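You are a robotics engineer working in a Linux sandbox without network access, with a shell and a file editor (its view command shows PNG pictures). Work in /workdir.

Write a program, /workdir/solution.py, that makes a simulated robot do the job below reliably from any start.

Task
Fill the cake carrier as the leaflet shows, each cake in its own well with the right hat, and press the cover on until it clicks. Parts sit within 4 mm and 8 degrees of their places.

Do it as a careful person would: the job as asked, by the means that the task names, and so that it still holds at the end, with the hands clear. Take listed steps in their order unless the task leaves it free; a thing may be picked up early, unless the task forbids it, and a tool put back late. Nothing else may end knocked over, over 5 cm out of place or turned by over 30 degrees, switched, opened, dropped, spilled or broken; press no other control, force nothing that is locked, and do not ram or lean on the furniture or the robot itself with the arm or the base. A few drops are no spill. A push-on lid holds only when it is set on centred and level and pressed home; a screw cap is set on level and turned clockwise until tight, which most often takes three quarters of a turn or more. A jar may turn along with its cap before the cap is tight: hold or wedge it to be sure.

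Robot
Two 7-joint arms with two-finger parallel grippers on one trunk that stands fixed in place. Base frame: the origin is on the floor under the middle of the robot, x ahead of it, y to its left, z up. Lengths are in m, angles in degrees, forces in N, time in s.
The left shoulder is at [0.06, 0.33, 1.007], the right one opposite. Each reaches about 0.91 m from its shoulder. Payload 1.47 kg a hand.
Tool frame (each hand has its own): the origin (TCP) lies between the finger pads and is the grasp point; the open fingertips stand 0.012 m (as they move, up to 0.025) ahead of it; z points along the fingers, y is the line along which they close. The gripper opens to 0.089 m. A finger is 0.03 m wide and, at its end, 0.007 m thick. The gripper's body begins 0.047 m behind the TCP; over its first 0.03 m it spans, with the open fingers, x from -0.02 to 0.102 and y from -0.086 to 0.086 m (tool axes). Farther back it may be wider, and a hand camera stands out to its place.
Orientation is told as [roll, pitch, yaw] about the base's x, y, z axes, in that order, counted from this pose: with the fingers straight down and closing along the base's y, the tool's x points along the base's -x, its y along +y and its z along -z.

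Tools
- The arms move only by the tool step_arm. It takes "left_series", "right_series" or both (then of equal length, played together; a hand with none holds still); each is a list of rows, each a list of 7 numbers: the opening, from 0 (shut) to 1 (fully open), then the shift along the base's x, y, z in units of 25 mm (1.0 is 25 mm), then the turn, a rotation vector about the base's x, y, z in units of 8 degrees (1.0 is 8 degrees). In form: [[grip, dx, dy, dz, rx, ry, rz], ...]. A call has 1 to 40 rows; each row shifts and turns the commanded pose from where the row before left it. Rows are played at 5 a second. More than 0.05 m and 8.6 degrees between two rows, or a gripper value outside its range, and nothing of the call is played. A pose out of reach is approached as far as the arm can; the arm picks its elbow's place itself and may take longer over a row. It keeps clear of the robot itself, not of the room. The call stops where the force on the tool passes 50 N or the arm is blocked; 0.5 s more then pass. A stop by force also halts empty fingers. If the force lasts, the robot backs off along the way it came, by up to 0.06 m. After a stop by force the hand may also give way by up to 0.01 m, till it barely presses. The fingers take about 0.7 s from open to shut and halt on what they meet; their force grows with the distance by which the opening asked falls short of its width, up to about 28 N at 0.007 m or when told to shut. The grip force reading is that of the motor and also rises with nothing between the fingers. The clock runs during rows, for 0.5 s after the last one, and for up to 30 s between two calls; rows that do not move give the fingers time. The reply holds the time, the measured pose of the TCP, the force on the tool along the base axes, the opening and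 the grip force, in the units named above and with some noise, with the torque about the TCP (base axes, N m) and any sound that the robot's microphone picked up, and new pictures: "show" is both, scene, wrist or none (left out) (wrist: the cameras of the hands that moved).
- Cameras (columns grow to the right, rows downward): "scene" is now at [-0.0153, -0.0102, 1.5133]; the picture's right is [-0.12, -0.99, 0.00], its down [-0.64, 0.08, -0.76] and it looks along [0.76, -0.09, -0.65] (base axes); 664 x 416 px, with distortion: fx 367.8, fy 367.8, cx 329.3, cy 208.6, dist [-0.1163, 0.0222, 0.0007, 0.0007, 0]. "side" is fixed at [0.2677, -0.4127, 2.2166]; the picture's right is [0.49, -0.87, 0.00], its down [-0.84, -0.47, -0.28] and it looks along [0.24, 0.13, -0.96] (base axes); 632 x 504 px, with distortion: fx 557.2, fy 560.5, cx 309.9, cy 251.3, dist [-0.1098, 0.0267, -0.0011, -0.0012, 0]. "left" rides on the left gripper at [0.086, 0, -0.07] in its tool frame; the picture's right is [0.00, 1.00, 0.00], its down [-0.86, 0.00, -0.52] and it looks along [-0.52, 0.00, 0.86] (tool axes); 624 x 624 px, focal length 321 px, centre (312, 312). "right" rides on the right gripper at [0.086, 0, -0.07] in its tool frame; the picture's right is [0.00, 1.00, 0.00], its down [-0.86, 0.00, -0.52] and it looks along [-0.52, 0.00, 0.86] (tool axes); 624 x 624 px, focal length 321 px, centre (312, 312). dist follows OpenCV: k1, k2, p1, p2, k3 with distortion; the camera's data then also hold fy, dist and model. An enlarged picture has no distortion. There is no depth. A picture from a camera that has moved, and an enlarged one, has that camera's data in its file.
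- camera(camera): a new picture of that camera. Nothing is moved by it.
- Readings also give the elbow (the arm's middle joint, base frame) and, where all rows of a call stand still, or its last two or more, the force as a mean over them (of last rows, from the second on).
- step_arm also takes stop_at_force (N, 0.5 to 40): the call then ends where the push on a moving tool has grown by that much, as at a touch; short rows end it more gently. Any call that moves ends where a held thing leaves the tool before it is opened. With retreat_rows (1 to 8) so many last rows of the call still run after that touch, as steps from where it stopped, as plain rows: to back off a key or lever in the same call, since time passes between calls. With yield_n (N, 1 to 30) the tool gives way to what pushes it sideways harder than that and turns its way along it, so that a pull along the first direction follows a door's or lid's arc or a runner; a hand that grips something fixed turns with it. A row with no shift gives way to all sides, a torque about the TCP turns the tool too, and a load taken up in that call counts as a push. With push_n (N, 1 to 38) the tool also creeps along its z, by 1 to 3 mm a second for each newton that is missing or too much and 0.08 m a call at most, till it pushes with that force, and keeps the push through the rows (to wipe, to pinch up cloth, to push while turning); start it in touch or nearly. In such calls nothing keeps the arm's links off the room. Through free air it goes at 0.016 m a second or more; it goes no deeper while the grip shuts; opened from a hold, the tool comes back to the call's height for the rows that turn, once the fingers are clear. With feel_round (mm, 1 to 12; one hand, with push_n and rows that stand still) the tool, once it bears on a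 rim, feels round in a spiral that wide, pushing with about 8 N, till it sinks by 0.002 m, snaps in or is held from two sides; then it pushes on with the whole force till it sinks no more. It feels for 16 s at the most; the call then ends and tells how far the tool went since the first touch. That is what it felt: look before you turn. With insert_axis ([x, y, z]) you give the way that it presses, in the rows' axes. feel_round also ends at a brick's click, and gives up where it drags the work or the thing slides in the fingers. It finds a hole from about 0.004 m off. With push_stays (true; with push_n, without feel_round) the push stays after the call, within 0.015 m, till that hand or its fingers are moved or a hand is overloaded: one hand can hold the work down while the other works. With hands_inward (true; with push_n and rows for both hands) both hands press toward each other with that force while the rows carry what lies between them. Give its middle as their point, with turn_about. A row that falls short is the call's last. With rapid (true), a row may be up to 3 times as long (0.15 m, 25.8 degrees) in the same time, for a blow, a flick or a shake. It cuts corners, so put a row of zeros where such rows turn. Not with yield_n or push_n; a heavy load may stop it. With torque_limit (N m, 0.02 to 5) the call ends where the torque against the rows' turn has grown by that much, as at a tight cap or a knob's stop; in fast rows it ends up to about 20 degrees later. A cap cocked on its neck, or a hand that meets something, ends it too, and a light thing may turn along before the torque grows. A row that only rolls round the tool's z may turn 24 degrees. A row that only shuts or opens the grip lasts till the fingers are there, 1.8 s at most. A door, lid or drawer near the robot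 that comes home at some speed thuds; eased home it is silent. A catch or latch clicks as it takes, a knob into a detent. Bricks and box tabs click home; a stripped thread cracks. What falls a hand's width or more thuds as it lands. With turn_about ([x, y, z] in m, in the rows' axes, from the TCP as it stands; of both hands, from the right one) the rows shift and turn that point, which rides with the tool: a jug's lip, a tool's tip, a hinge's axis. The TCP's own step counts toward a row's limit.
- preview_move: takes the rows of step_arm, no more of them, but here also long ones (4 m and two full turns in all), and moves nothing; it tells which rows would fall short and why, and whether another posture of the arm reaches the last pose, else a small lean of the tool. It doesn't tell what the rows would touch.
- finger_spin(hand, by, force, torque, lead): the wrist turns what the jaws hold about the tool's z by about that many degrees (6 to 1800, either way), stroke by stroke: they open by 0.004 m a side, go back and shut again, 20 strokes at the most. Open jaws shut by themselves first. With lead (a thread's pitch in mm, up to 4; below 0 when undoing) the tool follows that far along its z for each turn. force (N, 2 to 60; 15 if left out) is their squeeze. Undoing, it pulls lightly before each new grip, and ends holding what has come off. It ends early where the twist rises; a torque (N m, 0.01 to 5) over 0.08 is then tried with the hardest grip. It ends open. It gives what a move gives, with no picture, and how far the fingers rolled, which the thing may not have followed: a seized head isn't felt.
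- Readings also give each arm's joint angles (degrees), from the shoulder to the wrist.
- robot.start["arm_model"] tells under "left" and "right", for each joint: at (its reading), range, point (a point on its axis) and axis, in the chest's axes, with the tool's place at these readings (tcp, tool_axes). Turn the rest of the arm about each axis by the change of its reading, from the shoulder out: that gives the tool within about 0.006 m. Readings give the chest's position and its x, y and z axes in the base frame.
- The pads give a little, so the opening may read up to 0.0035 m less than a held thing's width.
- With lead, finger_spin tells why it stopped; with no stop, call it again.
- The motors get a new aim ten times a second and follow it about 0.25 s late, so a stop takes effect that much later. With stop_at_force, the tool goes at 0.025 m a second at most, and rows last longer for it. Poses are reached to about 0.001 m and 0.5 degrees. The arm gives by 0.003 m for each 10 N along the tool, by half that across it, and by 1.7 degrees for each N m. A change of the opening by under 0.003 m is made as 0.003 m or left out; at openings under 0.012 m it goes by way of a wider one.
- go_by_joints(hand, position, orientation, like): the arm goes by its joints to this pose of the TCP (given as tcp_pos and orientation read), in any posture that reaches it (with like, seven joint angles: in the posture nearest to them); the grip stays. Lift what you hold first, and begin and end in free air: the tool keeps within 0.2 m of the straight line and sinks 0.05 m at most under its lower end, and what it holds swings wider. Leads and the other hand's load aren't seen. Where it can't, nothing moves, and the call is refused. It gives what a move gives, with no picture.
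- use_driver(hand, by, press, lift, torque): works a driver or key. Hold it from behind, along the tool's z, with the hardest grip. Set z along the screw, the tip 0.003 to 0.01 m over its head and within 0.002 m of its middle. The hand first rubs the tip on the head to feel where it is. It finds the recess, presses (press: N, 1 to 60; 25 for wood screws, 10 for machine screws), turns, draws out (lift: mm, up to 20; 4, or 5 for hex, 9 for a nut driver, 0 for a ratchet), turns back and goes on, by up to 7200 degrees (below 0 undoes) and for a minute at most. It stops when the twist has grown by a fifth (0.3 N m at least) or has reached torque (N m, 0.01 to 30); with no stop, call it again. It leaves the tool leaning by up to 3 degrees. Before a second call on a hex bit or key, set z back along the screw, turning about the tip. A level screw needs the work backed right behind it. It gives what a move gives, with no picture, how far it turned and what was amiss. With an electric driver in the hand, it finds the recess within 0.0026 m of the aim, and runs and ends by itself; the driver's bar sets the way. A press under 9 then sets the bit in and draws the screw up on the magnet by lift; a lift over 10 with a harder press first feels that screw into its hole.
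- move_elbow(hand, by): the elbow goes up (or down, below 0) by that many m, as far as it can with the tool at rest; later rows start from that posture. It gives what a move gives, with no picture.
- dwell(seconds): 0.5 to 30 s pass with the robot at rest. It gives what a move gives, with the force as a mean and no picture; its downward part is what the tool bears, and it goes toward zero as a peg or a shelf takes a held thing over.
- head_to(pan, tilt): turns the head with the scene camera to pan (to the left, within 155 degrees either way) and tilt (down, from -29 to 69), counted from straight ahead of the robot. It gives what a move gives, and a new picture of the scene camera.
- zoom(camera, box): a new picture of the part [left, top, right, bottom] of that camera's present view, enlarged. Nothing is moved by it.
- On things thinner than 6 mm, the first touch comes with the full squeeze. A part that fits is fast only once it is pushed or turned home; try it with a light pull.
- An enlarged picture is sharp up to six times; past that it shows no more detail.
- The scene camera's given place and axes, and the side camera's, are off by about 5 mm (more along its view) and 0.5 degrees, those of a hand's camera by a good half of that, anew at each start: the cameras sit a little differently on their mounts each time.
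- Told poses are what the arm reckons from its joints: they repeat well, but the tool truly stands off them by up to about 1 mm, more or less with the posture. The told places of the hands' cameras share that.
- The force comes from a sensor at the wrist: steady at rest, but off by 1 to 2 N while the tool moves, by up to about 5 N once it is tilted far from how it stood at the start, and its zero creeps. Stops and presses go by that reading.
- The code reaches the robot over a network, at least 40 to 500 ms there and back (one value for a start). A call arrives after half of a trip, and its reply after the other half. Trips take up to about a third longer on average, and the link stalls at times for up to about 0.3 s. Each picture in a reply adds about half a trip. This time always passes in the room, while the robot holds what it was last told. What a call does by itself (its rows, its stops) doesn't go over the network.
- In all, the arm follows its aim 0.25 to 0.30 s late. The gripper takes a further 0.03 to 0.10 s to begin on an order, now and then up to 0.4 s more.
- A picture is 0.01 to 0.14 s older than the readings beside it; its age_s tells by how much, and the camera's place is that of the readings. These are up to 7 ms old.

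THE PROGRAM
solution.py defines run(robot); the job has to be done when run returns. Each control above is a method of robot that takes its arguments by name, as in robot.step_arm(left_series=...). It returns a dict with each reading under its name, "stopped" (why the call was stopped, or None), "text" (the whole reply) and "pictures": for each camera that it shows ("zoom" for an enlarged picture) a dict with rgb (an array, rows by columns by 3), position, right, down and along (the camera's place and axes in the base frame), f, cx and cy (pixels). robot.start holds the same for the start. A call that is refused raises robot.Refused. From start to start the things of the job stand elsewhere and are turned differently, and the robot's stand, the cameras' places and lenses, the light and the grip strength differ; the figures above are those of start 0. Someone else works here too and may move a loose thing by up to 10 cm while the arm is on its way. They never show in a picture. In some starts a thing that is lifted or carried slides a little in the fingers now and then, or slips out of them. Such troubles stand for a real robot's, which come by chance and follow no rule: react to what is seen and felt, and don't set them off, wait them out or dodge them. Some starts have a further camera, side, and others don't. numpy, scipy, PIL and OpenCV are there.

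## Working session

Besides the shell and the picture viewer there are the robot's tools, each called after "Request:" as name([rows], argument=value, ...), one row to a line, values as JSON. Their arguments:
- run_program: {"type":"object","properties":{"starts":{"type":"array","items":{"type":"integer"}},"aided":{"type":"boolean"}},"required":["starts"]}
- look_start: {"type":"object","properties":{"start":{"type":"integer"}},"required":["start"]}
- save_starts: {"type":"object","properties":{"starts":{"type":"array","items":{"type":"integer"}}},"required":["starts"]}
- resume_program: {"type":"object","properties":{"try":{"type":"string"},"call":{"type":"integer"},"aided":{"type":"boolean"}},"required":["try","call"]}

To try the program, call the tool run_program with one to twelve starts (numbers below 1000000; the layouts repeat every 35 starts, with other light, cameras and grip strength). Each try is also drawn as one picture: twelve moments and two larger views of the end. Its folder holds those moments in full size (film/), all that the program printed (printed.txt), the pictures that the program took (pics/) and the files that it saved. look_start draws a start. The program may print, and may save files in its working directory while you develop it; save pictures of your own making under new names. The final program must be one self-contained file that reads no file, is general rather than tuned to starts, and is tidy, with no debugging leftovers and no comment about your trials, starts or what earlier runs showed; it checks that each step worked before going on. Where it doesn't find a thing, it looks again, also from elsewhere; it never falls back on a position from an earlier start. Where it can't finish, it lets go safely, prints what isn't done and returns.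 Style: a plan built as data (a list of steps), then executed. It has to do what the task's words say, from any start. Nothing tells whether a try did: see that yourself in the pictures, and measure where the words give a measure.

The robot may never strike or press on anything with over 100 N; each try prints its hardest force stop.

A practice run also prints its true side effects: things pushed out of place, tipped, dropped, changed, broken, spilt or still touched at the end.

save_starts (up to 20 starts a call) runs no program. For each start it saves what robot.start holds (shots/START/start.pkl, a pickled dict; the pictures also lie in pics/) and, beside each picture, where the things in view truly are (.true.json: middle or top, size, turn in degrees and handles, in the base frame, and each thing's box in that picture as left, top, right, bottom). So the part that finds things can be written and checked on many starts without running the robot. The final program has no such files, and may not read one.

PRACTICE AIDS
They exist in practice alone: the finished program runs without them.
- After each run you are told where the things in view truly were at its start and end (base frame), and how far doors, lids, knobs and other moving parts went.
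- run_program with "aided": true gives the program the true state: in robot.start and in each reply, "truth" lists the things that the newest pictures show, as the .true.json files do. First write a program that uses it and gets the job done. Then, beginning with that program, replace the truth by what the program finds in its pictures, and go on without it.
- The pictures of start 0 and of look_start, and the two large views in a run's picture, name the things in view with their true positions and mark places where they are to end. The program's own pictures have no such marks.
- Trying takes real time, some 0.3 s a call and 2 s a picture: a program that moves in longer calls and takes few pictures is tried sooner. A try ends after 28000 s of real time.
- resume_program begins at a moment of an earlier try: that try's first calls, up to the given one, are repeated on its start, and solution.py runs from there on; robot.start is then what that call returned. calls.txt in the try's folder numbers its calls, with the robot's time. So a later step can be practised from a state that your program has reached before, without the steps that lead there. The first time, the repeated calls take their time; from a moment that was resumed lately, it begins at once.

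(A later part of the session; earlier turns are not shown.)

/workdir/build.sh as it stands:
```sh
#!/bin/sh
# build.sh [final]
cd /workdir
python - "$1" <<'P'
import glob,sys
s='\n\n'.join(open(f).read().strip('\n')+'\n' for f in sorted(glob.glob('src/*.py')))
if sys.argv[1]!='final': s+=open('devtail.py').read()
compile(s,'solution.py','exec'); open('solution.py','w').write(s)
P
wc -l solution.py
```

```bash
cd /workdir && cat src/c_things.py
```

```text
# ---------------------------------------------------------------- the things: shapes and looks

FLAVOURS = ("chocolate", "red velvet", "lemon")
HAT_COLOURS = ("pink", "green", "blue")
FLOOR = 0.004
WELLS = grid((-0.076, 0, 0.076), (-0.04, 0.04), 0)
CAKE_TOP = 0.046
BLOCK_TOP = 0.024
BLOCK_HOLES = grid(np.linspace(-0.12, 0.12, 6), 0, BLOCK_TOP)
CAKE_LYING = shift(0, 0, 0.021) @ turn(Y, 81)
CAKE_OVERTURNED = np.vstack([symmetries(12) @ turn(Y, 133), [turn(Y, 178)]]) @ shift(z=-0.025)
HAT_LYING = shift(0, 0, 0.0142) @ turn(Y, 103.3)
HAT_BAND = np.vstack([ring(0.0125, z, 48) for z in (0, 0.009)])
LEAFLET_SHEET = shift(0, 0, 0.0057) @ turn(Y, 30) @ frame(np.array([-Y, Z, -X]).T)
LEAFLET_PLAN = LEAFLET_SHEET @ shift(0.1265, 0.064, 0)
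PLAN_SCALE = 0.55
LEVEL_SLACK = (0.004, 0.004, 0.0001, 0.02, 0.02, 2)
# The printed colours, as logarithms of their red, green and blue against the paper's.
INKS = {"chocolate": (-1.01, -1.1, -1.14), "red velvet": (-0.54, -1.03, -1.06), "lemon": (-0.11, -0.36, -0.87),
        "pink": (-0.48, -0.87, -0.67), "green": (-1.04, -0.67, -0.97), "blue": (-1.05, -0.81, -0.51)}


def corners(a, b, zs):
    return grid((-a, a), (-b, b), zs)


def radial(lift=0.0):
    return unit(ring(1, lift))


def cone_radius(z):
    return 0.0123 - (z - 0.009) * 0.341


def ball(centre, radius):
    return np.vstack([ring(radius * np.cos(a), radius * np.sin(a), 16) for a in np.linspace(-1.4, 1.4, 9)]) + centre


def box(a, b, bottom, top, x=0.0, y=0.0):
    return shift(x, y, (bottom + top) / 2), (a, b, (top - bottom) / 2), 0.0


def bead(z, radius):
    return shift(0, 0, z), (0, 0, 0), radius


@dataclass
class Shape:
    """What a kind of thing looks like, how it may rest on the table and what room it takes."""
    edges: list
    rests: list
    turns: int
    boxes: list
    slack: tuple = LEVEL_SLACK
    squash: float = 0.0
    foot: np.ndarray = None
    tipped_edges: list = None


def base_shape(colour):
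    rim = np.vstack([outline(0.1165, 0.081, 0.02), outline(0.122, 0.086, 0.004)])
    probes = [("teal", 1.6, rim), ("teal", -1.6, outline(0.136, 0.1, 0.004)),
              ("wood", -1.6, outline(0.09, 0.055, 0.004))]
    hull = np.vstack([corners(0.1254, 0.0894, (0, 0.005)), corners(0.118, 0.0823, 0.022)])
    walls = [box(0.003, 0.084, 0, 0.022, x=x) for x in (-0.117, 0.117)]
    walls += [box(0.12, 0.003, 0, 0.022, y=y) for y in (-0.081, 0.081)]
    return Shape([Edge("teal", hull)] * 2, [(np.eye(4), probes)], 2, walls + [box(0.126, 0.09, 0, FLOOR)])


def insert_shape(colour):
    plate = np.vstack([grid((-0.106, -0.038, 0.038, 0.106), np.linspace(-0.07, 0.07, 7), 0.016),
                       grid((-0.076, 0, 0.076), (-0.072, 0.072), 0.016)])
    holes = np.vstack([ring(0.014, 0.016, 6) + well for well in WELLS])
    probes = [("white", 1, plate), ("white", -0.7, holes), ("white", -0.3, outline(0.124, 0.088, 0.016))]
    edges = [Edge("white", ring(0.0244, z) + well, 1, radial() * way)
             for well in WELLS for z, way in ((0.017, 1), (0.014, -1))]
    return Shape(edges + [Edge("white", corners(0.1142, 0.0782, (0.014, 0.017)))], [(np.eye(4), probes)], 2,
                 [box(0.114, 0.078, 0, 0.017), box(0.03, 0.007, 0.017, 0.042)])


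def cover_shape(colour):
    bars = [(0.1211, 0.1234), (-0.0873, 0.0873)], [(-0.1234, 0.1234), (0.0847, 0.0873)]
    edges = [Edge("pale teal", grid(*bar, (0, 0.006)) * (way, way, 1)) for bar in bars for way in (1, -1)]
    probes = [("pale teal", 0.7, outline(0.122, 0.086, 0.003)), ("teal", -0.7, outline(0.108, 0.072, 0.003)),
              ("teal", 0.6, grid(np.linspace(-0.045, 0.045, 7), 0, 0.136)),
              ("teal", -0.4, outline(0.065, 0.025, 0.136))]
    return Shape(edges + [Edge("teal", corners(0.0494, 0.0077, (0.1305, 0.141)))] * 2, [(np.eye(4), probes)], 2,
                 [box(0.126, 0.09, 0, 0.112), box(0.05, 0.008, 0.112, 0.142)])


def cake_shape(colour):
    profile = [(0.021, 0), (0.0253, 0.026), (0.0259, 0.03), (0.0244, 0.034), (0.019, 0.037)]
    body = np.vstack([ring(r, z, 32) for r, z in profile])
    hole = Edge("cream", ring(0.0023, 0.0431), 1, Z, 0.625)
    edges = [Edge(colour, body, 0, np.outer(body[:, 2] == 0, -Z), -0.15), hole, hole]
    upright = [(colour, 1, ring(0.0228, 0.033, 16)), (colour, -0.5, ring(0.012, 0.042, 8)),
               ("cream", 0.4, ring(0.015, 0.042, 8)), (colour, -0.4, ring(0.038, 0.033, 16))]
    toppled = [(colour, 0.9, grid(0, (-0.017, 0, 0.017), (0.005, 0.016, 0.027))),
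               ("cream", 0.3, grid(0, (-0.008, 0, 0.008), 0.043)),
               (colour, -0.6, np.vstack([grid(0, (-0.036, 0.036), (0, 0.03)), grid(0, 0, (-0.015, 0.046))]))]
    rests = [(shift(0, 0, FLOOR), upright), (shift(0, 0, 0.015) @ turn(Y, 33), upright), (CAKE_LYING, toppled)]
    bun = shift(0, 0, 0.025), (0.0045, 0.0045, 0), 0.021
    return Shape(edges, rests, 0, [bun], (0.004, 0.004, 0.002, 6, 6, 6), 0.085, body, [Edge(colour, body), hole, hole])


def hat_shape(colour):
    flank = radial(0.341)
    stripes = ((0.009, 1), (0.016, -1), (0.0182, 1), (0.026, -1), (0.0282, 1))
    cone = np.vstack([ring(cone_radius(z), z) for z in (0.009, 0.039)])
    edges = [Edge(colour, ring(cone_radius(z) + 0.00013, z), -side, flank) for z, side in stripes]
    edges += [Edge(colour, cone, 0, np.vstack([flank, flank]), -0.15),
              Edge("white", ball(Z * 0.0439, 0.0041), 0, Z, -0.966), Edge("gold", HAT_BAND, 0, -Z, 0.4)]
    body = np.vstack([grid(0, (-0.007, 0, 0.007), 0.014), grid(0, (-0.003, 0.003), 0.023), grid(0, 0, 0.033)])
    beside = np.vstack([grid(0, (-0.018, 0.018), (0.01, 0.02)), grid(0, (-0.012, 0.012), 0.035), grid(0, 0, -0.006)])
    lying = [(colour, 1.2, body), ("white", 0.3, grid(0, 0, 0.043)), (colour, -0.8, beside)]
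    upright = [(colour, 1.2, ring(0.0095, 0.014, 8)), ("white", 0.3, grid(0, 0, 0.043)),
               (colour, -0.8, ring(0.024, 0.02, 8))]
    rests = [(HAT_LYING, lying), (shift(0, 0, 0.011) @ turn(Y, 62), lying), (shift(0, 0, 0.03), upright),
             (shift(0, 0, FLOOR + CAKE_TOP), upright)]
    beads = [bead(0.005, 0.0131), bead(0.021, 0.0085), bead(0.033, 0.005), bead(0.044, 0.0042), bead(-0.013, 0.003)]
    return Shape(edges, rests, 0, beads, (0.004, 0.004, 0.003, 15, 15, 15), foot=HAT_BAND)


def block_shape(colour):
    probes = [("block", 0.5, grid(np.linspace(-0.134, 0.134, 12), (-0.018, 0, 0.018), BLOCK_TOP)),
              ("block", -0.3, outline(0.152, 0.038, BLOCK_TOP, 0.02)), ("speck", 1, BLOCK_HOLES)]
    edges = [Edge("block", corners(0.14, 0.025, (0, BLOCK_TOP)))]
    edges += [Edge("wood", ring(0.0022, 0, 12) + hole, 1) for hole in BLOCK_HOLES]
    return Shape(edges, [(np.eye(4), probes)], 1, [box(0.14, 0.025, 0, BLOCK_TOP)])


def sheet_shape(colour):
    probes = [("paper", 1, outline(0.122, 0.06, 0.004, 0.015)), ("paper", -1, outline(0.142, 0.08, 0.004, 0.015))]
    return Shape([Edge("paper", corners(0.129, 0.0665, 0.004))], [(np.eye(4), probes)], 2,
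                 [box(0.135, 0.073, 0, 0.004)])


def leaflet_shape(colour):
    paper = apply(LEAFLET_SHEET, grid(np.linspace(-0.2, 0.2, 11), (0.005, 0.138), 0))
    around = np.vstack([grid(np.linspace(-0.2, 0.2, 11), -0.015, 0), grid((-0.225, 0.225), (0.02, 0.06, 0.1), 0)])
    probes = [("white", 0.6, paper), ("white", -0.6, apply(LEAFLET_SHEET, around)),
              ("teal", 0.6, apply(LEAFLET_PLAN, outline(0.066, 0.046, 0))),
              ("teal", -0.6, apply(LEAFLET_PLAN, outline(0.05, 0.03, 0)))]
    edges = [Edge("white", apply(LEAFLET_SHEET, grid((-0.21, 0.21), (0, 0.297), 0))),
             Edge("teal", apply(LEAFLET_PLAN, corners(0.0695, 0.0495, 0)))]
    sheet = LEAFLET_SHEET @ shift(0, 0.1485, -0.004), (0.21, 0.15, 0.006), 0.0
    return Shape(edges, [(np.eye(4), probes)], 1, [sheet, box(0.08, 0.21, 0, 0.03, x=0.075)],
                 (0.006, 0.006, 0.002, 0.3, 1, 3))


SHAPES = {"base": base_shape, "insert": insert_shape, "cover": cover_shape, "cake": cake_shape, "hat": hat_shape,
          "block": block_shape, "sheet": sheet_shape, "leaflet": leaflet_shape}


class Thing:
    def __init__(self, kind, colour="", pose=None):
        self.kind, self.colour, self.pose = kind, colour, pose
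        self.shape, self.share, self.wedged = SHAPES[kind](colour), 0.0, False

    def __str__(self):
        return f"{self.colour} {self.kind}".strip()

    @property
    def middle(self):
        return apply(self.pose, [Z * self.shape.boxes[0][0][2, 3]])[0]

    @property
    def radius(self):
        return norm(self.hull() - self.middle).max()

    def at(self, pose):
        return Thing(self.kind, self.colour, pose)

    def is_a(self, other):
        return (self.kind, self.colour) == (other.kind, other.colour)

    def is_over(self, base):
        points = apply(inverse(base.pose) @ self.pose, self.balls()[:, :3])
        return (np.abs(points[:, :2]) < (0.12, 0.084)).all(1).any()

    def boxes(self):
        return [(self.pose @ pose, half, pad) for pose, half, pad in self.shape.boxes]

    def balls(self):
        """Balls (x, y, z, radius) in the thing's own frame that mark out its room."""
        parts = []
        for pose, half, pad in self.shape.boxes:
            points = apply(pose, grid(*(np.linspace(-h, h, int(np.ceil(2 * h / 0.03)) + 1) for h in half)))
            parts.append(np.c_[points, np.full(len(points), pad)])
        return np.vstack(parts)

    def hull(self):
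        balls = self.balls()
        return apply(self.pose, (balls[:, None, :3] + (balls[:, None, 3:] + 0.001) * ball(0, 1)[::3]).reshape(-1, 3))

    def measure(self, views, slack=None):
        """Move the thing to where it fits the pictures best; gives the share of its edges that they show.

        A small thing that seems sunk into the table, or a hat just above it, is put on it along the line of sight.
        """
        shape = self.shape
        for reach in (0.008, 0.003):
            edges = shape.tipped_edges if shape.tipped_edges and tilt(self.pose) > 20 else shape.edges
            self.pose, self.share = fit(views, edges, self.pose, slack or shape.slack, np.geomspace(reach, 0.001, 4))
        if not shape.turns:
            self.pose = squared(self.pose)
            above = apply(self.pose, shape.foot)[:, 2].min() - TABLE_Z
            sight = self.pose[:3, 3] - views[-1].eye
            if above < (0.003 if self.kind == "hat" else 0):
                self.pose = shift(*(-sight * above / sight[2])) @ self.pose
                self.share *= above > -0.012
        return self.share

    def odd_rests(self):
        """Ways in which the thing may lie on other things after a fall."""
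        raised = [(shift(z=z) @ rest, probes) for rest, probes in self.shape.rests for z in (0, 0.018, 0.034, 0.05)]
        if not self.shape.turns:
            return [(rest @ turn(Y, tip), probes) for rest, probes in raised for tip in (0, -20, 30)]
        tips = [turn(axis, degrees) for axis in ring(1, 0, 8) for degrees in (7, 14, 21, 28)]
        return raised + [(shift(z=-apply(tip, self.balls()[:, :3])[:, 2].min()) @ tip, raised[0][1]) for tip in tips]

    def candidates(self, views, centre, half, count, rests=None):
        """The likeliest poses in a rectangle of the table, as (score, pose), best first."""
        small = self.shape.turns == 0
        cell, apart = (0.003, 0.025) if small else (0.004, 0.08)
        found = []
        for rest, probes in rests or self.shape.rests:
            yaws = np.arange(0, 360 / max(self.shape.turns, 1), 15 if small else 3)
            yaws = [0] if small and tilt(rest) < 1 else yaws
            probes = [(colour, weight, apply(rest, points)) for colour, weight, points in probes]
            score, yaw, place = sweep(views, probes, centre, half, cell, yaws)
            for _ in range(count):
                best = np.unravel_index(score.argmax(), score.shape)
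                found.append((score[best], planar(*place[best], yaw[best]) @ rest))
                score[norm(place - place[best]) < apart] = -9
        return sorted((one for one in found if one[0] > 0.4), key=lambda one: -one[0])


def find_table(view):
    """The table's frame: its origin in the middle of the near edge, its x away from the robot."""
    def rim(inset):
        return np.vstack([grid(inset, np.linspace(-0.58, 0.58, 30), 0),
                          grid(np.linspace(0.02, 0.45, 15), (inset - 0.6, 0.6 - inset), 0)])

    probes = [("wood", side, np.vstack([rim(side * 0.005), rim(side * 0.02)])) for side in (1, -1)]
    score, yaw, place = sweep([view], probes, (0.4, -0.05), (0.25, 0.3), 0.004, np.arange(-15, 15.1, 0.5))
    best = np.unravel_index(score.argmax(), score.shape)
    return planar(*place[best], yaw[best]), score[best]


def find(views, part, centre, half, count):
    """Up to count things like a part in a rectangle of the table, the surest first."""
    rated = []
    for score, pose in part.candidates(views, centre, half, count + 1):
        thing = part.at(pose)
        rated.append((thing.measure(views) + score / 3, thing))
    found = []
    for _, thing in sorted(rated, key=lambda one: -one[0]):
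        if all(norm(thing.middle - other.middle) > 0.02 for other in found):
            found.append(thing)
    return found[:count]


def read_leaflet(view, leaflet):
    """The flavour and the hat that the leaflet's view from above shows in each well, or None if it is unclear."""
    pose, share = fit([view], leaflet.shape.edges[1:], leaflet.pose, leaflet.shape.slack)

    def colours(points):
        return sample(view.rgb, view.project(apply(pose @ LEAFLET_PLAN, points * PLAN_SCALE))[None])[0] + 1

    def ink(well, radii, names):
        seen = np.log(colours(np.vstack([ring(r, 0) for r in radii]) + well).mean(0) / paper)
        name = min(names, key=lambda name: norm(seen - INKS[name]))
        return name if norm(seen - INKS[name]) < 0.3 else None

    paper = np.median(colours(grid((-0.038, 0.038), (-0.06, -0.04, 0.04, 0.06), 0)), 0)
    recipe = [(ink(well, (0.0215, 0.023), FLAVOURS), ink(well, (0.006, 0.008, 0.01), HAT_COLOURS)) for well in WELLS]
    return recipe if share > 0.7 and all(map(all, recipe)) else None
```

```bash
cd /workdir && cat src/d_arm.py
```

```text
# ---------------------------------------------------------------- the robot's body and its motion

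FULL_WIDTH = 0.0888
CAMERA_AT = np.array([0.086, 0.0, -0.07])
CAMERA_LEAN = 31.0
PADS_SEEN_OFF = np.array([0.00125, 0.0, -0.00205])


class Trouble(Exception):
    """A step went wrong and is worth another try."""


def tip_ahead(width):
    """How far the fingertips stand ahead of the TCP."""
    return np.sqrt(0.055 ** 2 - (width / 2 - 0.009) ** 2) - 0.030


@functools.cache
def hand_balls(width):
    """The gripper and its camera as balls (x, y, z, radius) in the tool frame."""
    tip, half = tip_ahead(width), width / 2
    tips = [(x, half + y, tip - 0.0015, 0.0015) for x in (-0.0135, 0.0135) for y in (0.0015, 0.0055)]
    pads = [(x, half + 0.0035, tip - back, 0.0035) for x in (-0.0115, 0, 0.0115) for back in (0.0035, 0.012)]
    shanks = [(x, half + 0.006, tip - back, 0.006) for x in (-0.009, 0.009) for back in (0.023, 0.035)]
    rib = [(x, half + 0.012, tip - 0.009, 0.002) for x in (-0.005, 0.005)]
    rib += [(0, half + 0.007, tip - back, 0.007) for back in (0.018, 0.03)]
    side = np.array(tips + pads + shanks + rib + [
        (0, half + 0.014, tip - 0.048, 0.017), (0, half + 0.026, tip - 0.063, 0.019),
        (0, half / 2 + 0.031, tip / 2 - 0.077, 0.02), (0, 0.017, -0.067, 0.024),
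        (0, 0.024, -0.095, 0.032), (0.086, 0.007, -0.076, 0.027), (0, 0.04, -0.17, 0.02)])
    middle = [(0.05, 0, -0.092, 0.019), (0, 0, -0.125, 0.044), (0, 0, -0.16, 0.044), (-0.04, 0, -0.1, 0.017)]
    back_box = [(-0.053, y, z, 0.004) for y in (-0.012, 0, 0.012) for z in (-0.085, -0.1, -0.115)]
    return np.vstack([side, side * (1, -1, 1, 1), middle, back_box])


def carried(pose, balls):
    return np.c_[apply(pose, balls[:, :3]), balls[:, 3]]


class Solids:
    """Obstacles, each a box (pose, half sides) padded by a radius."""

    def __init__(self, boxes):
        poses, halves, pads = zip(*boxes)
        self.into, self.half, self.pad = inverse(np.array(poses)), np.array(halves, float), np.array(pads)

    def distances(self, points, which=slice(None)):
        into = self.into[which].astype(np.float32)
        local = points.astype(np.float32) @ into[:, :3, :3].reshape(-1, 3).T + into[:, :3, 3].ravel()
        out = np.abs(local).reshape(len(points), -1, 3) - self.half[which].astype(np.float32)
        x, y, z = out[..., 0], out[..., 1], out[..., 2]
        beyond = np.sqrt(np.maximum(x, 0) ** 2 + np.maximum(y, 0) ** 2 + np.maximum(z, 0) ** 2)
        return beyond + np.minimum(np.maximum(np.maximum(x, y), z), 0) - self.pad[which]

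    def gap(self, points, radii):
        """The least clearance, up to 0.05, of each of n sets of balls (n x k x 3)."""
        if points.size > 60000 and len(points) > 1:
            return np.concatenate([self.gap(half, radii) for half in np.array_split(points, 2)])
        middles = points.mean(0)
        spread = norm(points - middles).max(0) + radii
        near = self.distances(middles) - spread[:, None] < 0.05
        gaps = np.full(len(points), 0.05)
        balls = near.any(1)
        if balls.any():
            each = self.distances(points[:, balls].reshape(-1, 3), near.any(0)).min(1)
            gaps = np.minimum(gaps, (each.reshape(len(points), -1) - radii[balls]).min(1))
        return gaps


def spins(axis, angles):
    return Rotation.from_rotvec(np.outer(angles, axis)).as_matrix()


class Arm:
    """Kinematics of one arm; joint angles are in radians."""

    UPPER = np.array([0.0525, 0, 0.293])
    FORE = np.array([-0.0775, 0, 0.3425])
    HAND = np.array([-0.076, 0, 0.2468])
    FLIP = np.diag([-1.0, -1.0, 1.0])
    LINKS = [("shoulder", [(0, 0, -0.19, 0.055), (0, 0, -0.1, 0.055)]),
             ("upper", [(0, 0.085, 0, 0.055), (0, 0.08, 0.1, 0.055), (0, 0, 0.17, 0.055)]),
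             ("elbow", [(0, 0, 0, 0.055), (0, 0.09, 0, 0.052), (-0.0775, 0.085, 0.06, 0.052),
                        (-0.0775, 0, 0.08, 0.05), (-0.0775, 0, 0.17, 0.05)]),
             ("fore", [(0, 0.04, -0.13, 0.045), (0, 0.075, -0.07, 0.04), (0, 0.075, 0, 0.045)]),
             ("wrist", [(0, 0, 0, 0.047), (-0.076, 0, -0.025, 0.047), (-0.076, 0, 0.02, 0.045),
                        (-0.076, 0, 0.07, 0.043)])]
    RADII = np.array([ball[3] for _, balls in LINKS for ball in balls])

    def __init__(self, start, name):
        model = start["arm_model"][name]
        self.name, self.side = name, 1 if name == "left" else -1
        self.limits = np.radians(np.array(model["range"]) + (6, -6))
        self.limits[1, 0] = np.radians(-62)
        self.shoulder = np.array(start["chest position"]) + model["point"][0]
        self.refused = np.zeros((0, 7))

    def frames(self, q):
        """Axes and origin of each link for a stack of postures."""
        k, n = -self.side, len(q)
        shoulder = np.tile(self.shoulder, (n, 1))
        upper = spins(Z, k * q[:, 0]) @ spins(Y, q[:, 1])
        rolled = upper @ spins(Z, k * q[:, 2])
        elbow_at, elbow = shoulder + rolled @ self.UPPER, rolled @ spins(Y, q[:, 3])
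        wrist_at, fore = elbow_at + elbow @ self.FORE, elbow @ spins(Z, k * q[:, 4])
        wrist = fore @ spins(Y, q[:, 5])
        return {"shoulder": (np.tile(np.eye(3), (n, 1, 1)), shoulder), "upper": (upper, shoulder),
                "elbow": (elbow, elbow_at), "fore": (fore, wrist_at), "wrist": (wrist, wrist_at),
                "tool": (wrist @ spins(Z, k * q[:, 6]) @ self.FLIP, wrist_at + wrist @ self.HAND)}

    def tool_pose(self, q):
        axes, origin = self.frames(q[None])["tool"]
        return frame(axes[0], origin[0])

    def solve(self, pose):
        """The postures that reach a pose, for each of a fine row of angles of the last joint."""
        k = -self.side
        q7 = np.radians(np.arange(-168, 169, 2.0))
        wrist = pose[:3, :3] @ self.FLIP @ spins(Z, -k * q7)
        span = pose[:3, 3] - wrist @ self.HAND - self.shoulder
        a, b = norm(self.UPPER), norm(self.FORE)
        cos_bend = (norm(span) ** 2 - a * a - b * b) / (2 * a * b)
        fits = np.abs(cos_bend) < 0.99
        if not fits.any():
            return np.zeros((0, 7))
        q7, wrist, span = q7[fits], wrist[fits], unit(span[fits])
        q4 = np.arccos(cos_bend[fits]) + np.arctan2(*self.UPPER[::2]) - np.arctan2(*self.FORE[::2])
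        bend = spins(Y, q4)
        own_span, own_fore = unit(self.UPPER + bend @ self.FORE), bend[:, :, 2]
        along = (own_span * own_fore).sum(1)
        own_out = own_fore - along[:, None] * own_span
        lean = (wrist[:, :, 1] * span).sum(1)
        across = wrist[:, :, 1] - lean[:, None] * span + 1e-12
        cos_swivel = -along * lean / (norm(own_out) * norm(across))
        sin_swivel = np.sqrt(np.clip(1 - cos_swivel ** 2, 0, 1))
        own = np.stack([own_span, unit(own_out), np.cross(own_span, unit(own_out))], -2)
        found = []
        for sign in (1, -1):
            out = cos_swivel[:, None] * unit(across) + sign * sin_swivel[:, None] * np.cross(span, unit(across))
            rolled = np.stack([span, out, np.cross(span, out)], -1) @ own
            rest = np.swapaxes(rolled @ bend, 1, 2) @ wrist
            q5, q6 = np.arctan2(-rest[:, 0, 1], rest[:, 1, 1]), np.arctan2(-rest[:, 2, 0], rest[:, 2, 2])
            for way in (1, -1):
                q1 = np.arctan2(way * rolled[:, 1, 2], way * rolled[:, 0, 2])
                q2 = way * np.arccos(np.clip(rolled[:, 2, 2], -1, 1))
                q3 = np.arctan2(way * rolled[:, 2, 1], -way * rolled[:, 2, 0])
                found.append(np.stack([k * q1, q2, k * q3, q4, k * q5, q6, q7], 1)[sin_swivel > 0])
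        q = np.vstack(found)
        return q[((q > self.limits[:, 0]) & (q < self.limits[:, 1])).all(1)]

    def strain(self, q):
        """How awkward postures are: twisted, or near a limit, a singularity or one that the robot has refused."""
        spare = np.minimum(q - self.limits[:, 0], self.limits[:, 1] - q)
        return (q ** 2 @ (0.25, 0.05, 0.4, 0, 0.12, 0, 0.03) + np.exp(-spare / 0.1).sum(1)
                + 0.5 * np.exp(-(q[:, 5] / 0.2) ** 2) + np.exp(-(q[:, 3] - 0.65) / 0.15)
                + 3 * np.exp(-2 * norm(q[:, None] - self.refused) ** 2).sum(1))

    def overreach(self, point):
        """The cost of working far over on the other arm's side."""
        return 4 * max(-self.side * point[1] - 0.12, 0)

    def balls(self, q, tool_balls):
        frames = self.frames(q)
        parts = [(name, np.array(balls)[:, :3] * (1, self.side, 1)) for name, balls in self.LINKS]
        points = [at @ np.swapaxes(frames[name][0], 1, 2) + frames[name][1][:, None]
                  for name, at in parts + [("tool", tool_balls[:, :3])]]
        return np.concatenate(points, 1), np.concatenate([self.RADII, tool_balls[:, 3]])

    def boxes(self, q, opening, berth, drop=0.0):
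        """The arm as an obstacle with a berth round it, while it goes down by drop."""
        points, radii = self.balls(q[None], hand_balls(opening))
        return [(shift(*point - Z * drop / 2), Z * drop / 2, radius + berth) for point, radius in zip(points[0], radii)]

    def gap(self, q, tool_balls, solids, bare=False):
        """The clearance of each posture from itself and from the obstacles; bare leaves the tool out of the latter."""
        points, radii = self.balls(q, tool_balls)
        moving = slice(2, len(self.RADII) if bare else None)
        gaps = solids.gap(points[:, moving], radii[moving] + 0.012)
        for inner, outer, margin in ((slice(0, 5), slice(10, None), 0.025), (slice(5, 11), slice(17, None), 0.01)):
            apart = norm(points[:, inner, None] - points[:, None, outer]) - radii[inner, None] - radii[outer]
            gaps = np.minimum(gaps, apart.min((1, 2)) - margin)
        return gaps

    def posture(self, pose, tool_balls, solids, near=None, pull=0.1, bare=False):
        """The easiest free posture for a pose and its cost, which is infinite where there is none."""
        q = self.solve(pose)
        cost = self.strain(q) + (0 if near is None else pull * ((q - near) ** 2).sum(1))
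        order = np.argsort(cost)
        for batch in (order[:12], order[12::3]):
            if len(batch):
                gaps = self.gap(q[batch], tool_balls, solids, bare)
                if gaps.max() > 0:
                    total = np.where(gaps > 0, cost[batch] + 0.5 * np.exp(-np.abs(gaps) / 0.015), np.inf)
                    return q[batch[total.argmin()]], total.min()
        return None, np.inf

    def length(self, path):
        """How far the tool and the joints travel through some postures; the tool's ups and downs count double."""
        steps = np.vstack([np.linspace(a, b, 8) for a, b in zip(path, path[1:])])
        places = self.frames(steps)["tool"][1] * (1, 1, 2)
        return norm(np.diff(places, axis=0)).sum() + 0.05 * norm(np.diff(steps, axis=0)).sum()

    def route(self, start, goal, tool_balls, solids, ease=0.0):
        """Postures that lead to the goal along free, straight lines in joint space, by a slim margin if need be."""
        ends = np.minimum(self.gap(np.array([start, goal]), tool_balls, solids), 0.004) - 0.002
        chance = np.random.default_rng(0)

        def free(a, b, margin=0.002):
            steps = np.linspace(a, b, int(np.abs(b - a).max() / 0.05) + 3)
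            least = (ends + 0.04 * np.abs(steps[:, None] - (start, goal)).max(2)).min(1)
            return (self.gap(steps, tool_balls, solids) > np.minimum(least, margin) - ease).all()

        def tightened(*vias):
            path = np.array([start, *vias, goal])
            for k in chance.integers(1, len(path) - 1, 200):
                bent = path.copy()
                bent[k] += chance.uniform(0, 0.3) * (path[[k - 1, k + 1]].mean(0) - path[k])
                bent[k] = np.clip(bent[k] + chance.normal(0, 0.08, 7), *self.limits.T)
                if self.length(bent) < self.length(path) and all(free(bent[k], path[k + i], 0.012) for i in (-1, 1)):
                    path = bent
            return list(path[1:])

        if free(start, goal):
            return [goal]
        from_start, from_goal = [], []
        for spread in np.linspace(0.1, 0.9, 300):
            via = start + chance.uniform() * (goal - start) + chance.normal(0, spread, 7) - 0.2 * np.eye(7)[1]
            via = np.clip(via, *self.limits.T)
            if self.gap(via[None], tool_balls, solids)[0] < 0.005 - ease:
                continue
            first, last = free(start, via), free(via, goal)
            if first and last:
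                return tightened(via)
            pairs = [(via, b) for b in from_goal[-4:] if first] + [(a, via) for a in from_start[-4:] if last]
            for a, b in pairs:
                if free(a, b):
                    return tightened(a, b)
            from_start += [via] * int(first)
            from_goal += [via] * int(last)
        if ease < 0.01:
            return self.route(start, goal, tool_balls, solids, ease + 0.004)
        raise Trouble(f"no free way for the {self.name} arm")


class Hand(Arm):
    """One arm with its gripper and its camera, as it is driven."""

    def __init__(self, robot, name, hands):
        super().__init__(robot.start, name)
        self.robot, self.hands, self.reply = robot, hands, robot.start
        self.aim, self.opening = self.pose, FULL_WIDTH
        self.gains = np.ones(3, np.float32)
        self.mount = self.told_mount = inverse(self.pose) @ View(robot.start["pictures"][name], self.gains).pose
        self.home = self.joints

    def read(self, what):
        return np.array(self.reply[f"{self.name}_{what}"], float)

    @property
    def pose(self):
        axes = Rotation.from_euler("xyz", self.read("orientation"), degrees=True).as_matrix()
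        return frame(axes, self.read("tcp_pos")) @ FINGERS_DOWN

    @property
    def joints(self):
        return np.radians(self.read("joint angles"))

    @property
    def parked(self):
        return norm(self.pose[:3, 3] - self.tool_pose(self.home)[:3, 3]) < 0.015

    def took(self, reply, aim):
        """Take note of the reply to a move; tells whether that ended without a stop, which halts both hands."""
        self.aim = aim
        for hand in self.hands.values():
            hand.reply = reply
            hand.aim = hand.pose if reply["stopped"] else hand.aim
        return not reply["stopped"]

    def go(self, q, splits=4):
        """Go to a posture by the joints, in halves where the way is bent or is refused."""
        pose, half_way = self.tool_pose(q), (self.joints + q) / 2
        sag = self.tool_pose(half_way)[:3, 3] - (pose[:3, 3] + self.pose[:3, 3]) / 2
        if not splits or (norm(sag) < 0.08 and sag[2] > -0.03):
            angles = Rotation.from_matrix((pose @ FINGERS_DOWN)[:3, :3]).as_euler("xyz", degrees=True)
            try:
                reply = self.robot.go_by_joints(hand=self.name, position=pose[:3, 3].tolist(),
                                                orientation=angles.tolist(), like=np.degrees(q).tolist())
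            except self.robot.Refused as why:
                if not splits:
                    self.refused = np.vstack([self.refused, q])
                    raise Trouble(f"the {self.name} arm refused a move: {why}")
            else:
                if not self.took(reply, pose):
                    raise Trouble(f"the {self.name} arm {reply['stopped']}")
                return
        self.go(half_way, splits - 1)
        self.go(q, splits - 1)

    def line(self, pose, stride=0.02, rest=0, **options):
        """Move straight to a pose; tells whether the hand got there without a stop."""
        way = pose[:3, 3] - self.aim[:3, 3]
        twist = Rotation.from_matrix(pose[:3, :3] @ self.aim[:3, :3].T).as_rotvec(degrees=True)
        count = int(np.clip(np.ceil(max(norm(way) / stride, norm(twist) / 5)), 1, 40 - rest))
        grip = float(np.clip(self.opening / FULL_WIDTH, 0, 1))
        rows = [[grip, *(way / count / 0.025).tolist(), *(twist / count / 8).tolist()]] * count
        rows += [[grip] + [0.0] * 6] * rest
        return self.took(self.robot.step_arm(**{f"{self.name}_series": rows}, **options), pose)

    def lower(self, pose, force):
        """Go down to a pose, slowly for the last stretch; gives the height at which a touch ended that."""
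        if self.line(shift(z=0.03) @ pose, 0.005, rest=1, stop_at_force=force + 1):
            self.aim = self.pose
            self.line(pose, 0.0015, rest=1, stop_at_force=force)
        return self.pose[2, 3] - pose[2, 3]

    def lift(self, pose):
        """Withdraw to a pose, also if a load stirs in the fingers on the way."""
        for _ in range(4):
            if self.line(pose, 0.01):
                break

    def bear(self, force):
        """A small step up or down that brings the upward force on the tool nearer to this one."""
        step = np.clip(0.0004 * (self.read("contact_force")[2] - force), -0.005, 0.005)
        self.line(shift(z=step) @ self.aim, 0.002, rest=4)

    def bear_down(self, force):
        for _ in range(8):
            if self.read("contact_force")[2] < force - 4:
                self.bear(force)

    def grip(self, opening):
        """Set the fingers to an opening and let them come to rest there; on a soft thing they may rebound."""
        if opening != self.opening:
            self.opening = opening
            for _ in range(5):
                if self.line(self.aim, rest=2):
                    break

    def view(self, picture):
        """A picture of this hand's camera, with the gripper masked out."""
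        view = View(picture, self.gains)
        view.tool = view.pose @ inverse(self.told_mount)
        view.pose = view.tool @ self.mount
        half = self.read("width") / 2
        tip = tip_ahead(2 * half)
        pad = grid((-0.017, 0.017), (half - 0.001, half + 0.014), (tip + 0.001, tip - 0.05))
        knuckle = np.vstack([grid((-0.017, 0.022), (half + 0.001, half + 0.03), tip - 0.037),
                             grid((-0.017, 0.022), (0.012, 0.1), -0.058)])
        body = grid((-0.03, 0.027), (-0.1, 0.1), (-0.046, -0.06))
        for part in (pad, pad * (1, -1, 1), knuckle, knuckle * (1, -1, 1), body):
            view.hide(apply(view.tool, part))
        return view

    def picture(self):
        self.line(self.aim, show="wrist")
        return self.reply["pictures"][self.name]

    def zoom(self, point, radius):
        self.line(self.aim)
        lens = self.robot.start["pictures"][self.name]
        local = apply(inverse(self.pose @ self.mount), [point])[0]
        centre, scale = np.array([lens["cx"], lens["cy"]]), lens["f"] / local[2]
        half = min(radius * scale, centre.min())
        middle = np.clip(centre + local[:2] * scale, half, 2 * centre - half)
        box = np.r_[middle - half, middle + half].tolist()
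        return self.view(self.robot.zoom(camera=self.name, box=box)["pictures"]["zoom"])

    def calibrate(self, pictures):
        """Take the colour balance from the table and the camera's true place from the open fingers' outlines."""
        self.gains = np.mean([wood_gains(picture) for picture in pictures], 0)
        views = [View(picture, self.gains) for picture in pictures]
        for view in views:
            view.pose = self.told_mount
        half, tip = self.read("width") / 2, tip_ahead(self.read("width"))
        pad = np.array([(-0.015, 0, -0.034), (-0.015, 0, -0.0015), (-0.0135, 0, 0), (0.0135, 0, 0),
                        (0.015, 0.002, -0.0004), (0.015, 0.0072, -0.0004), (0.015, 0.0072, -0.016)])
        edges = [Edge("dark", (pad + (0, half, tip)) * (1, side, 1) + PADS_SEEN_OFF) for side in (1, -1)]
        seen, _ = fit(views, edges, np.eye(4), (0.004,) * 3 + (0.3,) * 3, (0.01, 0.006, 0.003, 0.0015, 0.001))
        self.mount = inverse(seen) @ self.told_mount


def camera_pose(place, yaw, lean):
    """The tool pose that has the camera at a place, looking lean degrees off straight down towards yaw."""
    return shift(*place) @ tool(yaw, CAMERA_LEAN + lean) @ shift(*-CAMERA_AT)
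```

```bash
cd /workdir && cat src/a_geom.py src/b_view.py
```

```text
"""Fill a cake carrier as its leaflet shows and press the cover on.

Poses are 4 x 4 matrices in the base frame, lengths are in m and angles in degrees.
"""
import copy
import functools
import itertools
from dataclasses import dataclass, field, replace

import cv2
import numpy as np
from scipy.spatial.transform import Rotation

# ---------------------------------------------------------------- geometry

X, Y, Z = np.eye(3)
TABLE_Z = 0.74
FINGERS_DOWN = np.diag([-1.0, 1.0, -1.0, 1.0])


def frame(axes=np.eye(3), origin=(0, 0, 0)):
    pose = np.eye(4)
    pose[:3, :3], pose[:3, 3] = axes, origin
    return pose


def shift(x=0.0, y=0.0, z=0.0):
    return frame(origin=(x, y, z))


def turn(axis, degrees):
    return frame(Rotation.from_rotvec(np.asarray(axis) * degrees, degrees=True).as_matrix())


def planar(x, y, yaw, z=TABLE_Z):
    return shift(x, y, z) @ turn(Z, yaw)


@functools.cache
def symmetries(count):
    return np.array([turn(Z, 360 * k / count) for k in range(count)])


def apply(pose, points):
    """Points (n x 3) carried by one pose or by a stack of poses."""
    return np.asarray(points, float) @ np.swapaxes(pose[..., :3, :3], -1, -2) + pose[..., None, :3, 3]


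def inverse(pose):
    return np.linalg.inv(pose)


def norm(v):
    return np.linalg.norm(v, axis=-1)


def unit(v):
    return v / norm(v)[..., None]


def heading(v):
    return np.degrees(np.arctan2(v[1], v[0]))


def tilt(pose):
    return np.degrees(np.arccos(np.clip(pose[2, 2], -1, 1)))


def angle(a, b):
    """The turn between poses, or between a stack of poses and one."""
    trace = (a[..., :3, :3] * b[:3, :3]).sum((-1, -2))
    return np.degrees(np.arccos(np.clip((trace - 1) / 2, -1, 1)))


def squared(pose):
    """The pose turned about its own z till its y is level."""
    return planar(*pose[:2, 3], heading(pose[:, 2]), pose[2, 3]) @ turn(Y, tilt(pose))


def tool(yaw, lean):
    """The hand's turn with the fingers leaning towards yaw and its camera on the side of yaw."""
    return turn(Z, yaw) @ turn(Y, -lean) @ FINGERS_DOWN @ turn(Z, 180)


def grid(xs, ys, zs):
    return np.array(list(itertools.product(*map(np.atleast_1d, (xs, ys, zs)))), float)


def ring(radius, z, count=24):
    a = np.arange(count) * 2 * np.pi / count
    return np.stack([radius * np.cos(a), radius * np.sin(a), np.full(count, z)], 1)


def outline(a, b, z, step=0.03):
    """Points round a rectangle with the half sides a and b."""
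    xs, ys = (np.linspace(-h, h, int(2 * h / step) + 2) for h in (a, b))
    return np.vstack([grid(xs, (-b, b), z), grid((-a, a), ys[1:-1], z)])


# ---------------------------------------------------------------- pictures

# Ranges of log(red / green), of log(blue / green) and of brightness, and the softness of the first two.
COLOURS = {
    "wood": ((0.05, 0.4), (-0.7, -0.24), (60, 999), 0.07),
    "block": ((0.19, 0.32), (-0.6, -0.3), (90, 999), 0.035),
    "teal": ((-9, -0.25), (-0.42, 0.1), (20, 999), 0.12),
    "pale teal": ((-9, -0.08), (-0.45, 0.1), (20, 999), 0.06),
    "white": ((-0.1, 0.07), (-0.21, 0.12), (80, 999), 0.04),
    "cream": ((-0.02, 0.135), (-0.45, -0.1), (110, 999), 0.03),
    "paper": ((0.02, 0.125), (-0.34, -0.17), (80, 999), 0.02),
    "dark": ((-9, 9), (-9, 9), (-99, 75), 0.1),
    "chocolate": ((0.1, 0.62), (-0.8, -0.1), (-99, 85), 0.06),
    "red velvet": ((0.72, 9), (-0.8, 0.25), (20, 999), 0.15),
    "lemon": ((0.0, 0.65), (-9, -0.68), (60, 999), 0.12),
    "gold": ((0.0, 0.65), (-9, -0.68), (60, 999), 0.12),
    "pink": ((0.3, 0.95), (-0.08, 0.6), (45, 999), 0.1),
    "green": ((-9, -0.15), (-9, -0.42), (25, 999), 0.12),
    "blue": ((-9, -0.08), (0.15, 9), (25, 999), 0.1),
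}


def within(value, limits, soft):
    return np.clip(np.minimum(value - limits[0], limits[1] - value) / (2 * soft) + 0.5, 0, 1)


def likeness(rgb, colour):
    """How well colours match a named one, from 0 to 1."""
    redness, blueness, brightness, soft = COLOURS[colour]
    r, g, b = np.moveaxis(rgb + 8, -1, 0)
    return (within(np.log(r / g), redness, soft) * within(np.log(b / g), blueness, soft)
            * within(np.maximum(np.maximum(r, g), b) - 8, brightness, 20))


def specks(rgb):
    """Where small dark spots lie on wood, from 0 to 1."""
    around = cv2.medianBlur(np.uint8(np.clip(rgb, 0, 255)), 9).astype(np.float32)
    depth = 1 - (rgb[..., 0] + 8) / (around[..., 0] + 8)
    return cv2.dilate(np.clip(depth * 5 - 0.75, 0, 1) * likeness(around, "wood"), np.ones((5, 5)))


def wood_gains(picture):
    """The gains that give the table top its standard colour."""
    pixels = np.asarray(picture["rgb"], np.float32)[::4, ::4].reshape(-1, 3)
    pixels = pixels[pixels[:, 1] > 60]
    warmth = (pixels[:, 0] - pixels[:, 2]) / (pixels[:, 0] + pixels[:, 2])
    level = np.percentile(warmth, 88)
    for _ in range(4):
        wood = np.abs(warmth - level) < 0.05
        level = np.median(warmth[wood])
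    return np.float32((170, 142, 92)) / np.median(pixels[wood], 0)


def sample(image, pixels):
    at = np.clip(pixels - 0.5, -10, 5000).astype(np.float32)
    return cv2.remap(image, at[..., 0], at[..., 1], cv2.INTER_LINEAR)


class View:
    """A colour-corrected picture with its camera and a mask of where it shows the room."""

    def __init__(self, picture, gains):
        self.rgb = np.asarray(picture["rgb"], np.float32) * gains
        axes = np.array([picture[name] for name in ("right", "down", "along")]).T
        self.pose = frame(axes, picture["position"])
        self.tool = None
        self.focal = np.array([picture["f"], picture.get("fy", picture["f"])])
        self.centre = np.array([picture["cx"], picture["cy"]])
        self.dist = picture.get("dist")
        self.open = np.ones(self.rgb.shape[:2], np.float32)
        self.maps = {}

    @property
    def eye(self):
        return self.pose[:3, 3]

    def project(self, points):
        local = (points - self.eye) @ self.pose[:3, :3]
        xy = local[..., :2] / np.maximum(local[..., 2:], 1e-4)
        if self.dist is not None:
            r2 = np.minimum((xy ** 2).sum(-1, keepdims=True), 2.0)
            xy = xy * (1 + self.dist[0] * r2 + self.dist[1] * r2 ** 2)
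        return xy * self.focal + self.centre

    def copy(self):
        twin = copy.copy(self)
        twin.open = self.open.copy()
        return twin

    def hide(self, points):
        """Mask out what a convex body covers."""
        pixels = np.clip(self.project(points), -3000, 3000).astype(np.int32)
        cv2.fillConvexPoly(self.open, cv2.convexHull(pixels), 0)

    def colour(self, name):
        if name not in self.maps:
            self.maps[name] = specks(self.rgb) if name == "speck" else likeness(self.rgb, name)
        return self.maps[name]


def sweep(views, probes, centre, half, cell, yaws):
    """Slide and turn probes (colour, weight, points) over the table; gives score, yaw and place for each cell."""
    reach = int(max(norm(points[:, :2]).max() for _, _, points in probes) / cell) + 2
    nx, ny = (2 * int(h / cell) + 1 for h in half)
    xs = centre[0] + (np.arange(nx + 2 * reach) - reach - nx // 2) * cell
    ys = centre[1] + (np.arange(ny + 2 * reach) - reach - ny // 2) * cell
    plane = np.stack([*np.meshgrid(xs, ys, indexing="ij"), np.zeros((len(xs), len(ys)))], -1)
    probes = [(name, weight, points, np.round(points[:, 2] / cell) * cell) for name, weight, points in probes]
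    layers = {}
    for z in {z for *_, heights in probes for z in heights}:
        pixels = [view.project(plane + Z * (TABLE_Z + z)) for view in views]
        seen = [sample(view.open, at) for view, at in zip(views, pixels)]
        for name in {name for name, *_, heights in probes if z in heights}:
            total = sum(sample(view.colour(name), at) * s for view, at, s in zip(views, pixels, seen))
            layers[name, z] = total / np.maximum(sum(seen), 1)
    best, best_yaw = np.full((nx, ny), -9, np.float32), np.zeros((nx, ny))
    for yaw in yaws:
        score = np.zeros((nx, ny), np.float32)
        for name, weight, points, heights in probes:
            cells = np.rint(apply(turn(Z, yaw), points)[:, :2] / cell).astype(int) + reach
            part = np.zeros_like(score)
            for (i, j), z in zip(cells, heights):
                part += layers[name, z][i:i + nx, j:j + ny]
            score += part * (weight / len(points))
        best_yaw[score > best] = yaw
        best = np.maximum(best, score)
    return best, best_yaw, plane[reach:-reach, reach:-reach, :2]


@dataclass
class Edge:
    """The border of a colour: the outline of convex points, or (with a side) a loop through them.

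    With normals, only the stretches count whose surface faces the camera by more than the least cosine.
    """
    colour: str
    points: np.ndarray
    side: int = 0
    normals: np.ndarray = None
    least: float = 0.1

    def trace(self, view, pose):
        """Points along the border as the view shows it, and the picture's directions out of the colour."""
        placed = apply(pose, self.points)
        pixels = view.project(placed)
        a = np.arange(len(pixels)) if self.side else cv2.convexHull(np.float32(pixels), returnPoints=False)[:, 0]
        b = np.roll(a, -1)
        lengths = norm(pixels[b] - pixels[a]) + 1e-9
        if self.normals is not None:
            facing = (unit(view.eye - placed) * (self.normals @ pose[:3, :3].T)).sum(1)
            lengths *= facing[a] + facing[b] > 2 * self.least
        ends = np.cumsum(lengths)
        count = int(min(ends[-1] / 3, 100))
        along = (np.arange(count) + 0.5) * ends[-1] / max(count, 1)
        k = np.searchsorted(ends, along)
        rest = ((ends[k] - along) / lengths[k])[:, None]
        way = (pixels[b] - pixels[a])[k] / lengths[k, None]
        points = rest * self.points[a[k]] + (1 - rest) * self.points[b[k]]
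        return points, way[:, ::-1] * (1, -1) * (self.side or 1)

    def match(self, view, pose, reach):
        """For each visible point: the point, its direction, where its border is (NaN if nowhere), metres a pixel."""
        points, out = self.trace(view, pose)
        pixels = view.project(apply(pose, points))
        if len(points):
            shown = sample(view.open, pixels[:, None] + out[:, None] * np.c_[[-2, 2]]).min(1) > 0.99
            points, out, pixels = points[shown], out[shown], pixels[shown]
        if not len(points):
            return None
        scale = norm(apply(pose, points) - view.eye) / view.focal[0]
        span = int(max(reach / scale.mean(), 2)) + 3
        offsets = np.arange(-span, span + 1.0)
        across = pixels[:, None] + out[:, None] * offsets[:, None]
        rgb, inside = sample(view.rgb, across), sample(view.colour(self.colour), across)
        falls = np.maximum(inside[:, :-4], inside[:, 1:-3]) - np.minimum(inside[:, 3:-1], inside[:, 4:])
        contrast = norm(rgb[:, 2:] - rgb[:, :-2])
        strength = np.sqrt(contrast[:, 1:-1]) * np.maximum(falls, 0) * (1 - 0.4 * np.abs(offsets[2:-2]) / span)
        rows, best = np.arange(len(points)), strength.argmax(1)
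        before, peak, after = (contrast[rows, best + i] for i in range(3))
        fine = np.clip((after - before) / np.maximum(2 * (2 * peak - before - after), 1e-3), -0.7, 0.7)
        found = np.where((falls[rows, best] > 0.25) & (peak > 8), offsets[best + 2] + fine, np.nan)
        return points, out, (pixels * out).sum(1) + found, scale


def fit(views, edges, pose, slack, reaches=(0.006, 0.004, 0.002, 0.001), axes=np.eye(3)):
    """Move a pose until its edges lie on those in the pictures; gives the pose and the share of edges found.

    slack says how far it may go: along three axes (m) and about them (degrees).
    """
    def moved(step):
        step = step * slack
        spin = Rotation.from_rotvec(axes @ step[3:], degrees=True).as_matrix()
        return frame(spin @ pose[:3, :3], pose[:3, 3] + axes @ step[:3])

    def misses(step):
        at = moved(step)
        return np.concatenate([((view.project(apply(at, points)) * out).sum(1) - border) * scale
                               for view, points, out, border, scale in matches])

    step, share = np.zeros(6), 0.0
    for reach in reaches:
        found = [(view, edge.match(view, moved(step), reach)) for view in views for edge in edges]
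        matches = [(view, *match) for view, match in found if match]
        if not matches:
            return pose, 0.0
        noise = np.concatenate([match[-1] for match in matches]) + 0.0003
        for tolerance in np.geomspace(reach, reach / 3, 4):
            miss = misses(step)
            good = np.isfinite(miss)
            slopes = np.stack([(misses(step + 0.01 * one) - miss) / 0.01 for one in np.eye(6)], 1)[good]
            weights = (1 / (1 + (miss / np.maximum(tolerance, noise / 2)) ** 2) ** 2 / noise ** 2)[good]
            normal = slopes.T * weights
            step -= np.linalg.solve(normal @ slopes + np.eye(6), normal @ miss[good] + step)
        share = np.sum(np.abs(np.nan_to_num(misses(step), nan=1.0)) < 1.2 * noise) / max(len(noise), 50)
    return moved(step), share
```

```bash
cd /workdir && ./build.sh final && awk 'length>120 {print FILENAME": "FNR": "length}' solution.py; python -m pyflakes solution.py 2>&1 | head; grep -n -i -E "start [0-9]|trial|debug|earlier run|truth|open\(|pickle|imwrite" solution.py; tail -30 runs/057_start14/log.txt
```

```text
1987 solution.py
python3.13: No module named pyflakes
[362 643s]   found red velvet cake q0.82 at [0.542 0.364 0.766] tilt 2 err [ 0.   0.2 -1.1] ttilt 0
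[362 643s]   found red velvet cake q0.96 at [0.584 0.137 0.767] tilt 1 err [ 0.9 -0.9  0.2] ttilt 0
[362 643s]   guesses chocolate cake [([0.654, 0.349, 0.768], 0.86), ([0.666, 0.174, 0.768], 0.86)]
[362 643s]   found chocolate cake q0.86 at [0.654 0.349 0.766] tilt 1 err [ 0.8 -0.2 -0.7] ttilt 0
[362 643s]   found chocolate cake q0.86 at [0.666 0.174 0.766] tilt 1 err [ 0.2 -1.8 -0.9] ttilt 0
[362 643s]   guesses pink hat [([0.568, -0.305, 0.753], 0.81), ([0.643, -0.549, 0.753], 0.51)]
[366 651s]   closer pink hat [ 0.568 -0.305  0.753] 1 ['pink hat q0.86 at [ 0.557 -0.304  0.751] tilt 103 err [ 0.7 -0.8  0.6] ttilt 103']
[369 656s]   closer pink hat [ 0.643 -0.549  0.753] 1 ['pink hat q0.72 at [ 0.643 -0.557  0.751] tilt 103 err [-0.5 -1.1  0.7] ttilt 103']
[369 656s]   found pink hat q0.86 at [ 0.557 -0.304  0.751] tilt 103 err [ 0.7 -0.8  0.6] ttilt 103
[369 656s]   found pink hat q0.72 at [ 0.643 -0.557  0.751] tilt 103 err [-0.5 -1.1  0.7] ttilt 103
[369 656s]   guesses green hat [([0.763, -0.568, 0.753], 0.81), ([0.582, -0.117, 0.753], 0.79)]
[372 660s]   closer green hat [ 0.763 -0.568  0.753] 1 ['green hat q0.87 at [ 0.751 -0.567  0.751] tilt 102 err [-0.8 -0.7  0.8] ttilt 103']
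[375 665s]   closer green hat [ 0.582 -0.117  0.753] 1 ['green hat q0.85 at [ 0.586 -0.107  0.751] tilt 104 err [ 0.9 -0.3  0.5] ttilt 103']
[375 665s]   found green hat q0.87 at [ 0.751 -0.567  0.751] tilt 102 err [-0.8 -0.7  0.8] ttilt 103
[375 665s]   found green hat q0.85 at [ 0.586 -0.107  0.751] tilt 104 err [ 0.9 -0.3  0.5] ttilt 103
[375 665s]   guesses blue hat [([0.58, -0.189, 0.753], 0.78), ([0.734, -0.458, 0.753], 0.65)]
[378 671s]   closer blue hat [ 0.58  -0.189  0.753] 1 ['blue hat q0.83 at [ 0.584 -0.178  0.751] tilt 103 err [ 0.3 -0.3 -0.5] ttilt 104']
[381 676s]   closer blue hat [ 0.734 -0.458  0.753] 1 ['blue hat q0.85 at [ 0.742 -0.464  0.751] tilt 103 err [-0.2 -0.6  0.6] ttilt 103']
[381 676s]   found blue hat q0.83 at [ 0.584 -0.178  0.751] tilt 103 err [ 0.3 -0.3 -0.5] ttilt 104
[381 676s]   found blue hat q0.85 at [ 0.742 -0.464  0.751] tilt 103 err [-0.2 -0.6  0.6] ttilt 103
[381 676s] DO lemon cake
[381 676s]   transfer lemon cake [0.655 0.261 0.769] 1.7 right lean 35 w0.046 cost 1.3 tool-tilt 36 
[381 676s]   transfer lemon cake [ 0.872 -0.112  0.762] 17.6 right lean 115 w0.046 cost 8.8 tool-tilt 66 via [ 0.706 -0.268  0.761]
[381 676s]   transfer lemon cake [ 0.872 -0.112  0.762] 17.6 right lean 115 w0.046 cost 8.8 tool-tilt 66 via [ 0.706 -0.268  0.761]
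[381 676s] SET ASIDE lemon cake
[381 676s]   transfer lemon cake [ 0.872 -0.112  0.762] inf NONE 
[381 676s]   CLEARING None None
[381 676s] PRINT there is no way to take the lemon cake
[381 676s] LET GO
[382 688s] PRINT Not in place: lemon cake, red velvet cake, chocolate cake, chocolate cake, red velvet cake, lemon cake, pink hat, green hat, blue hat, blue hat, green hat, pink hat, cover
```

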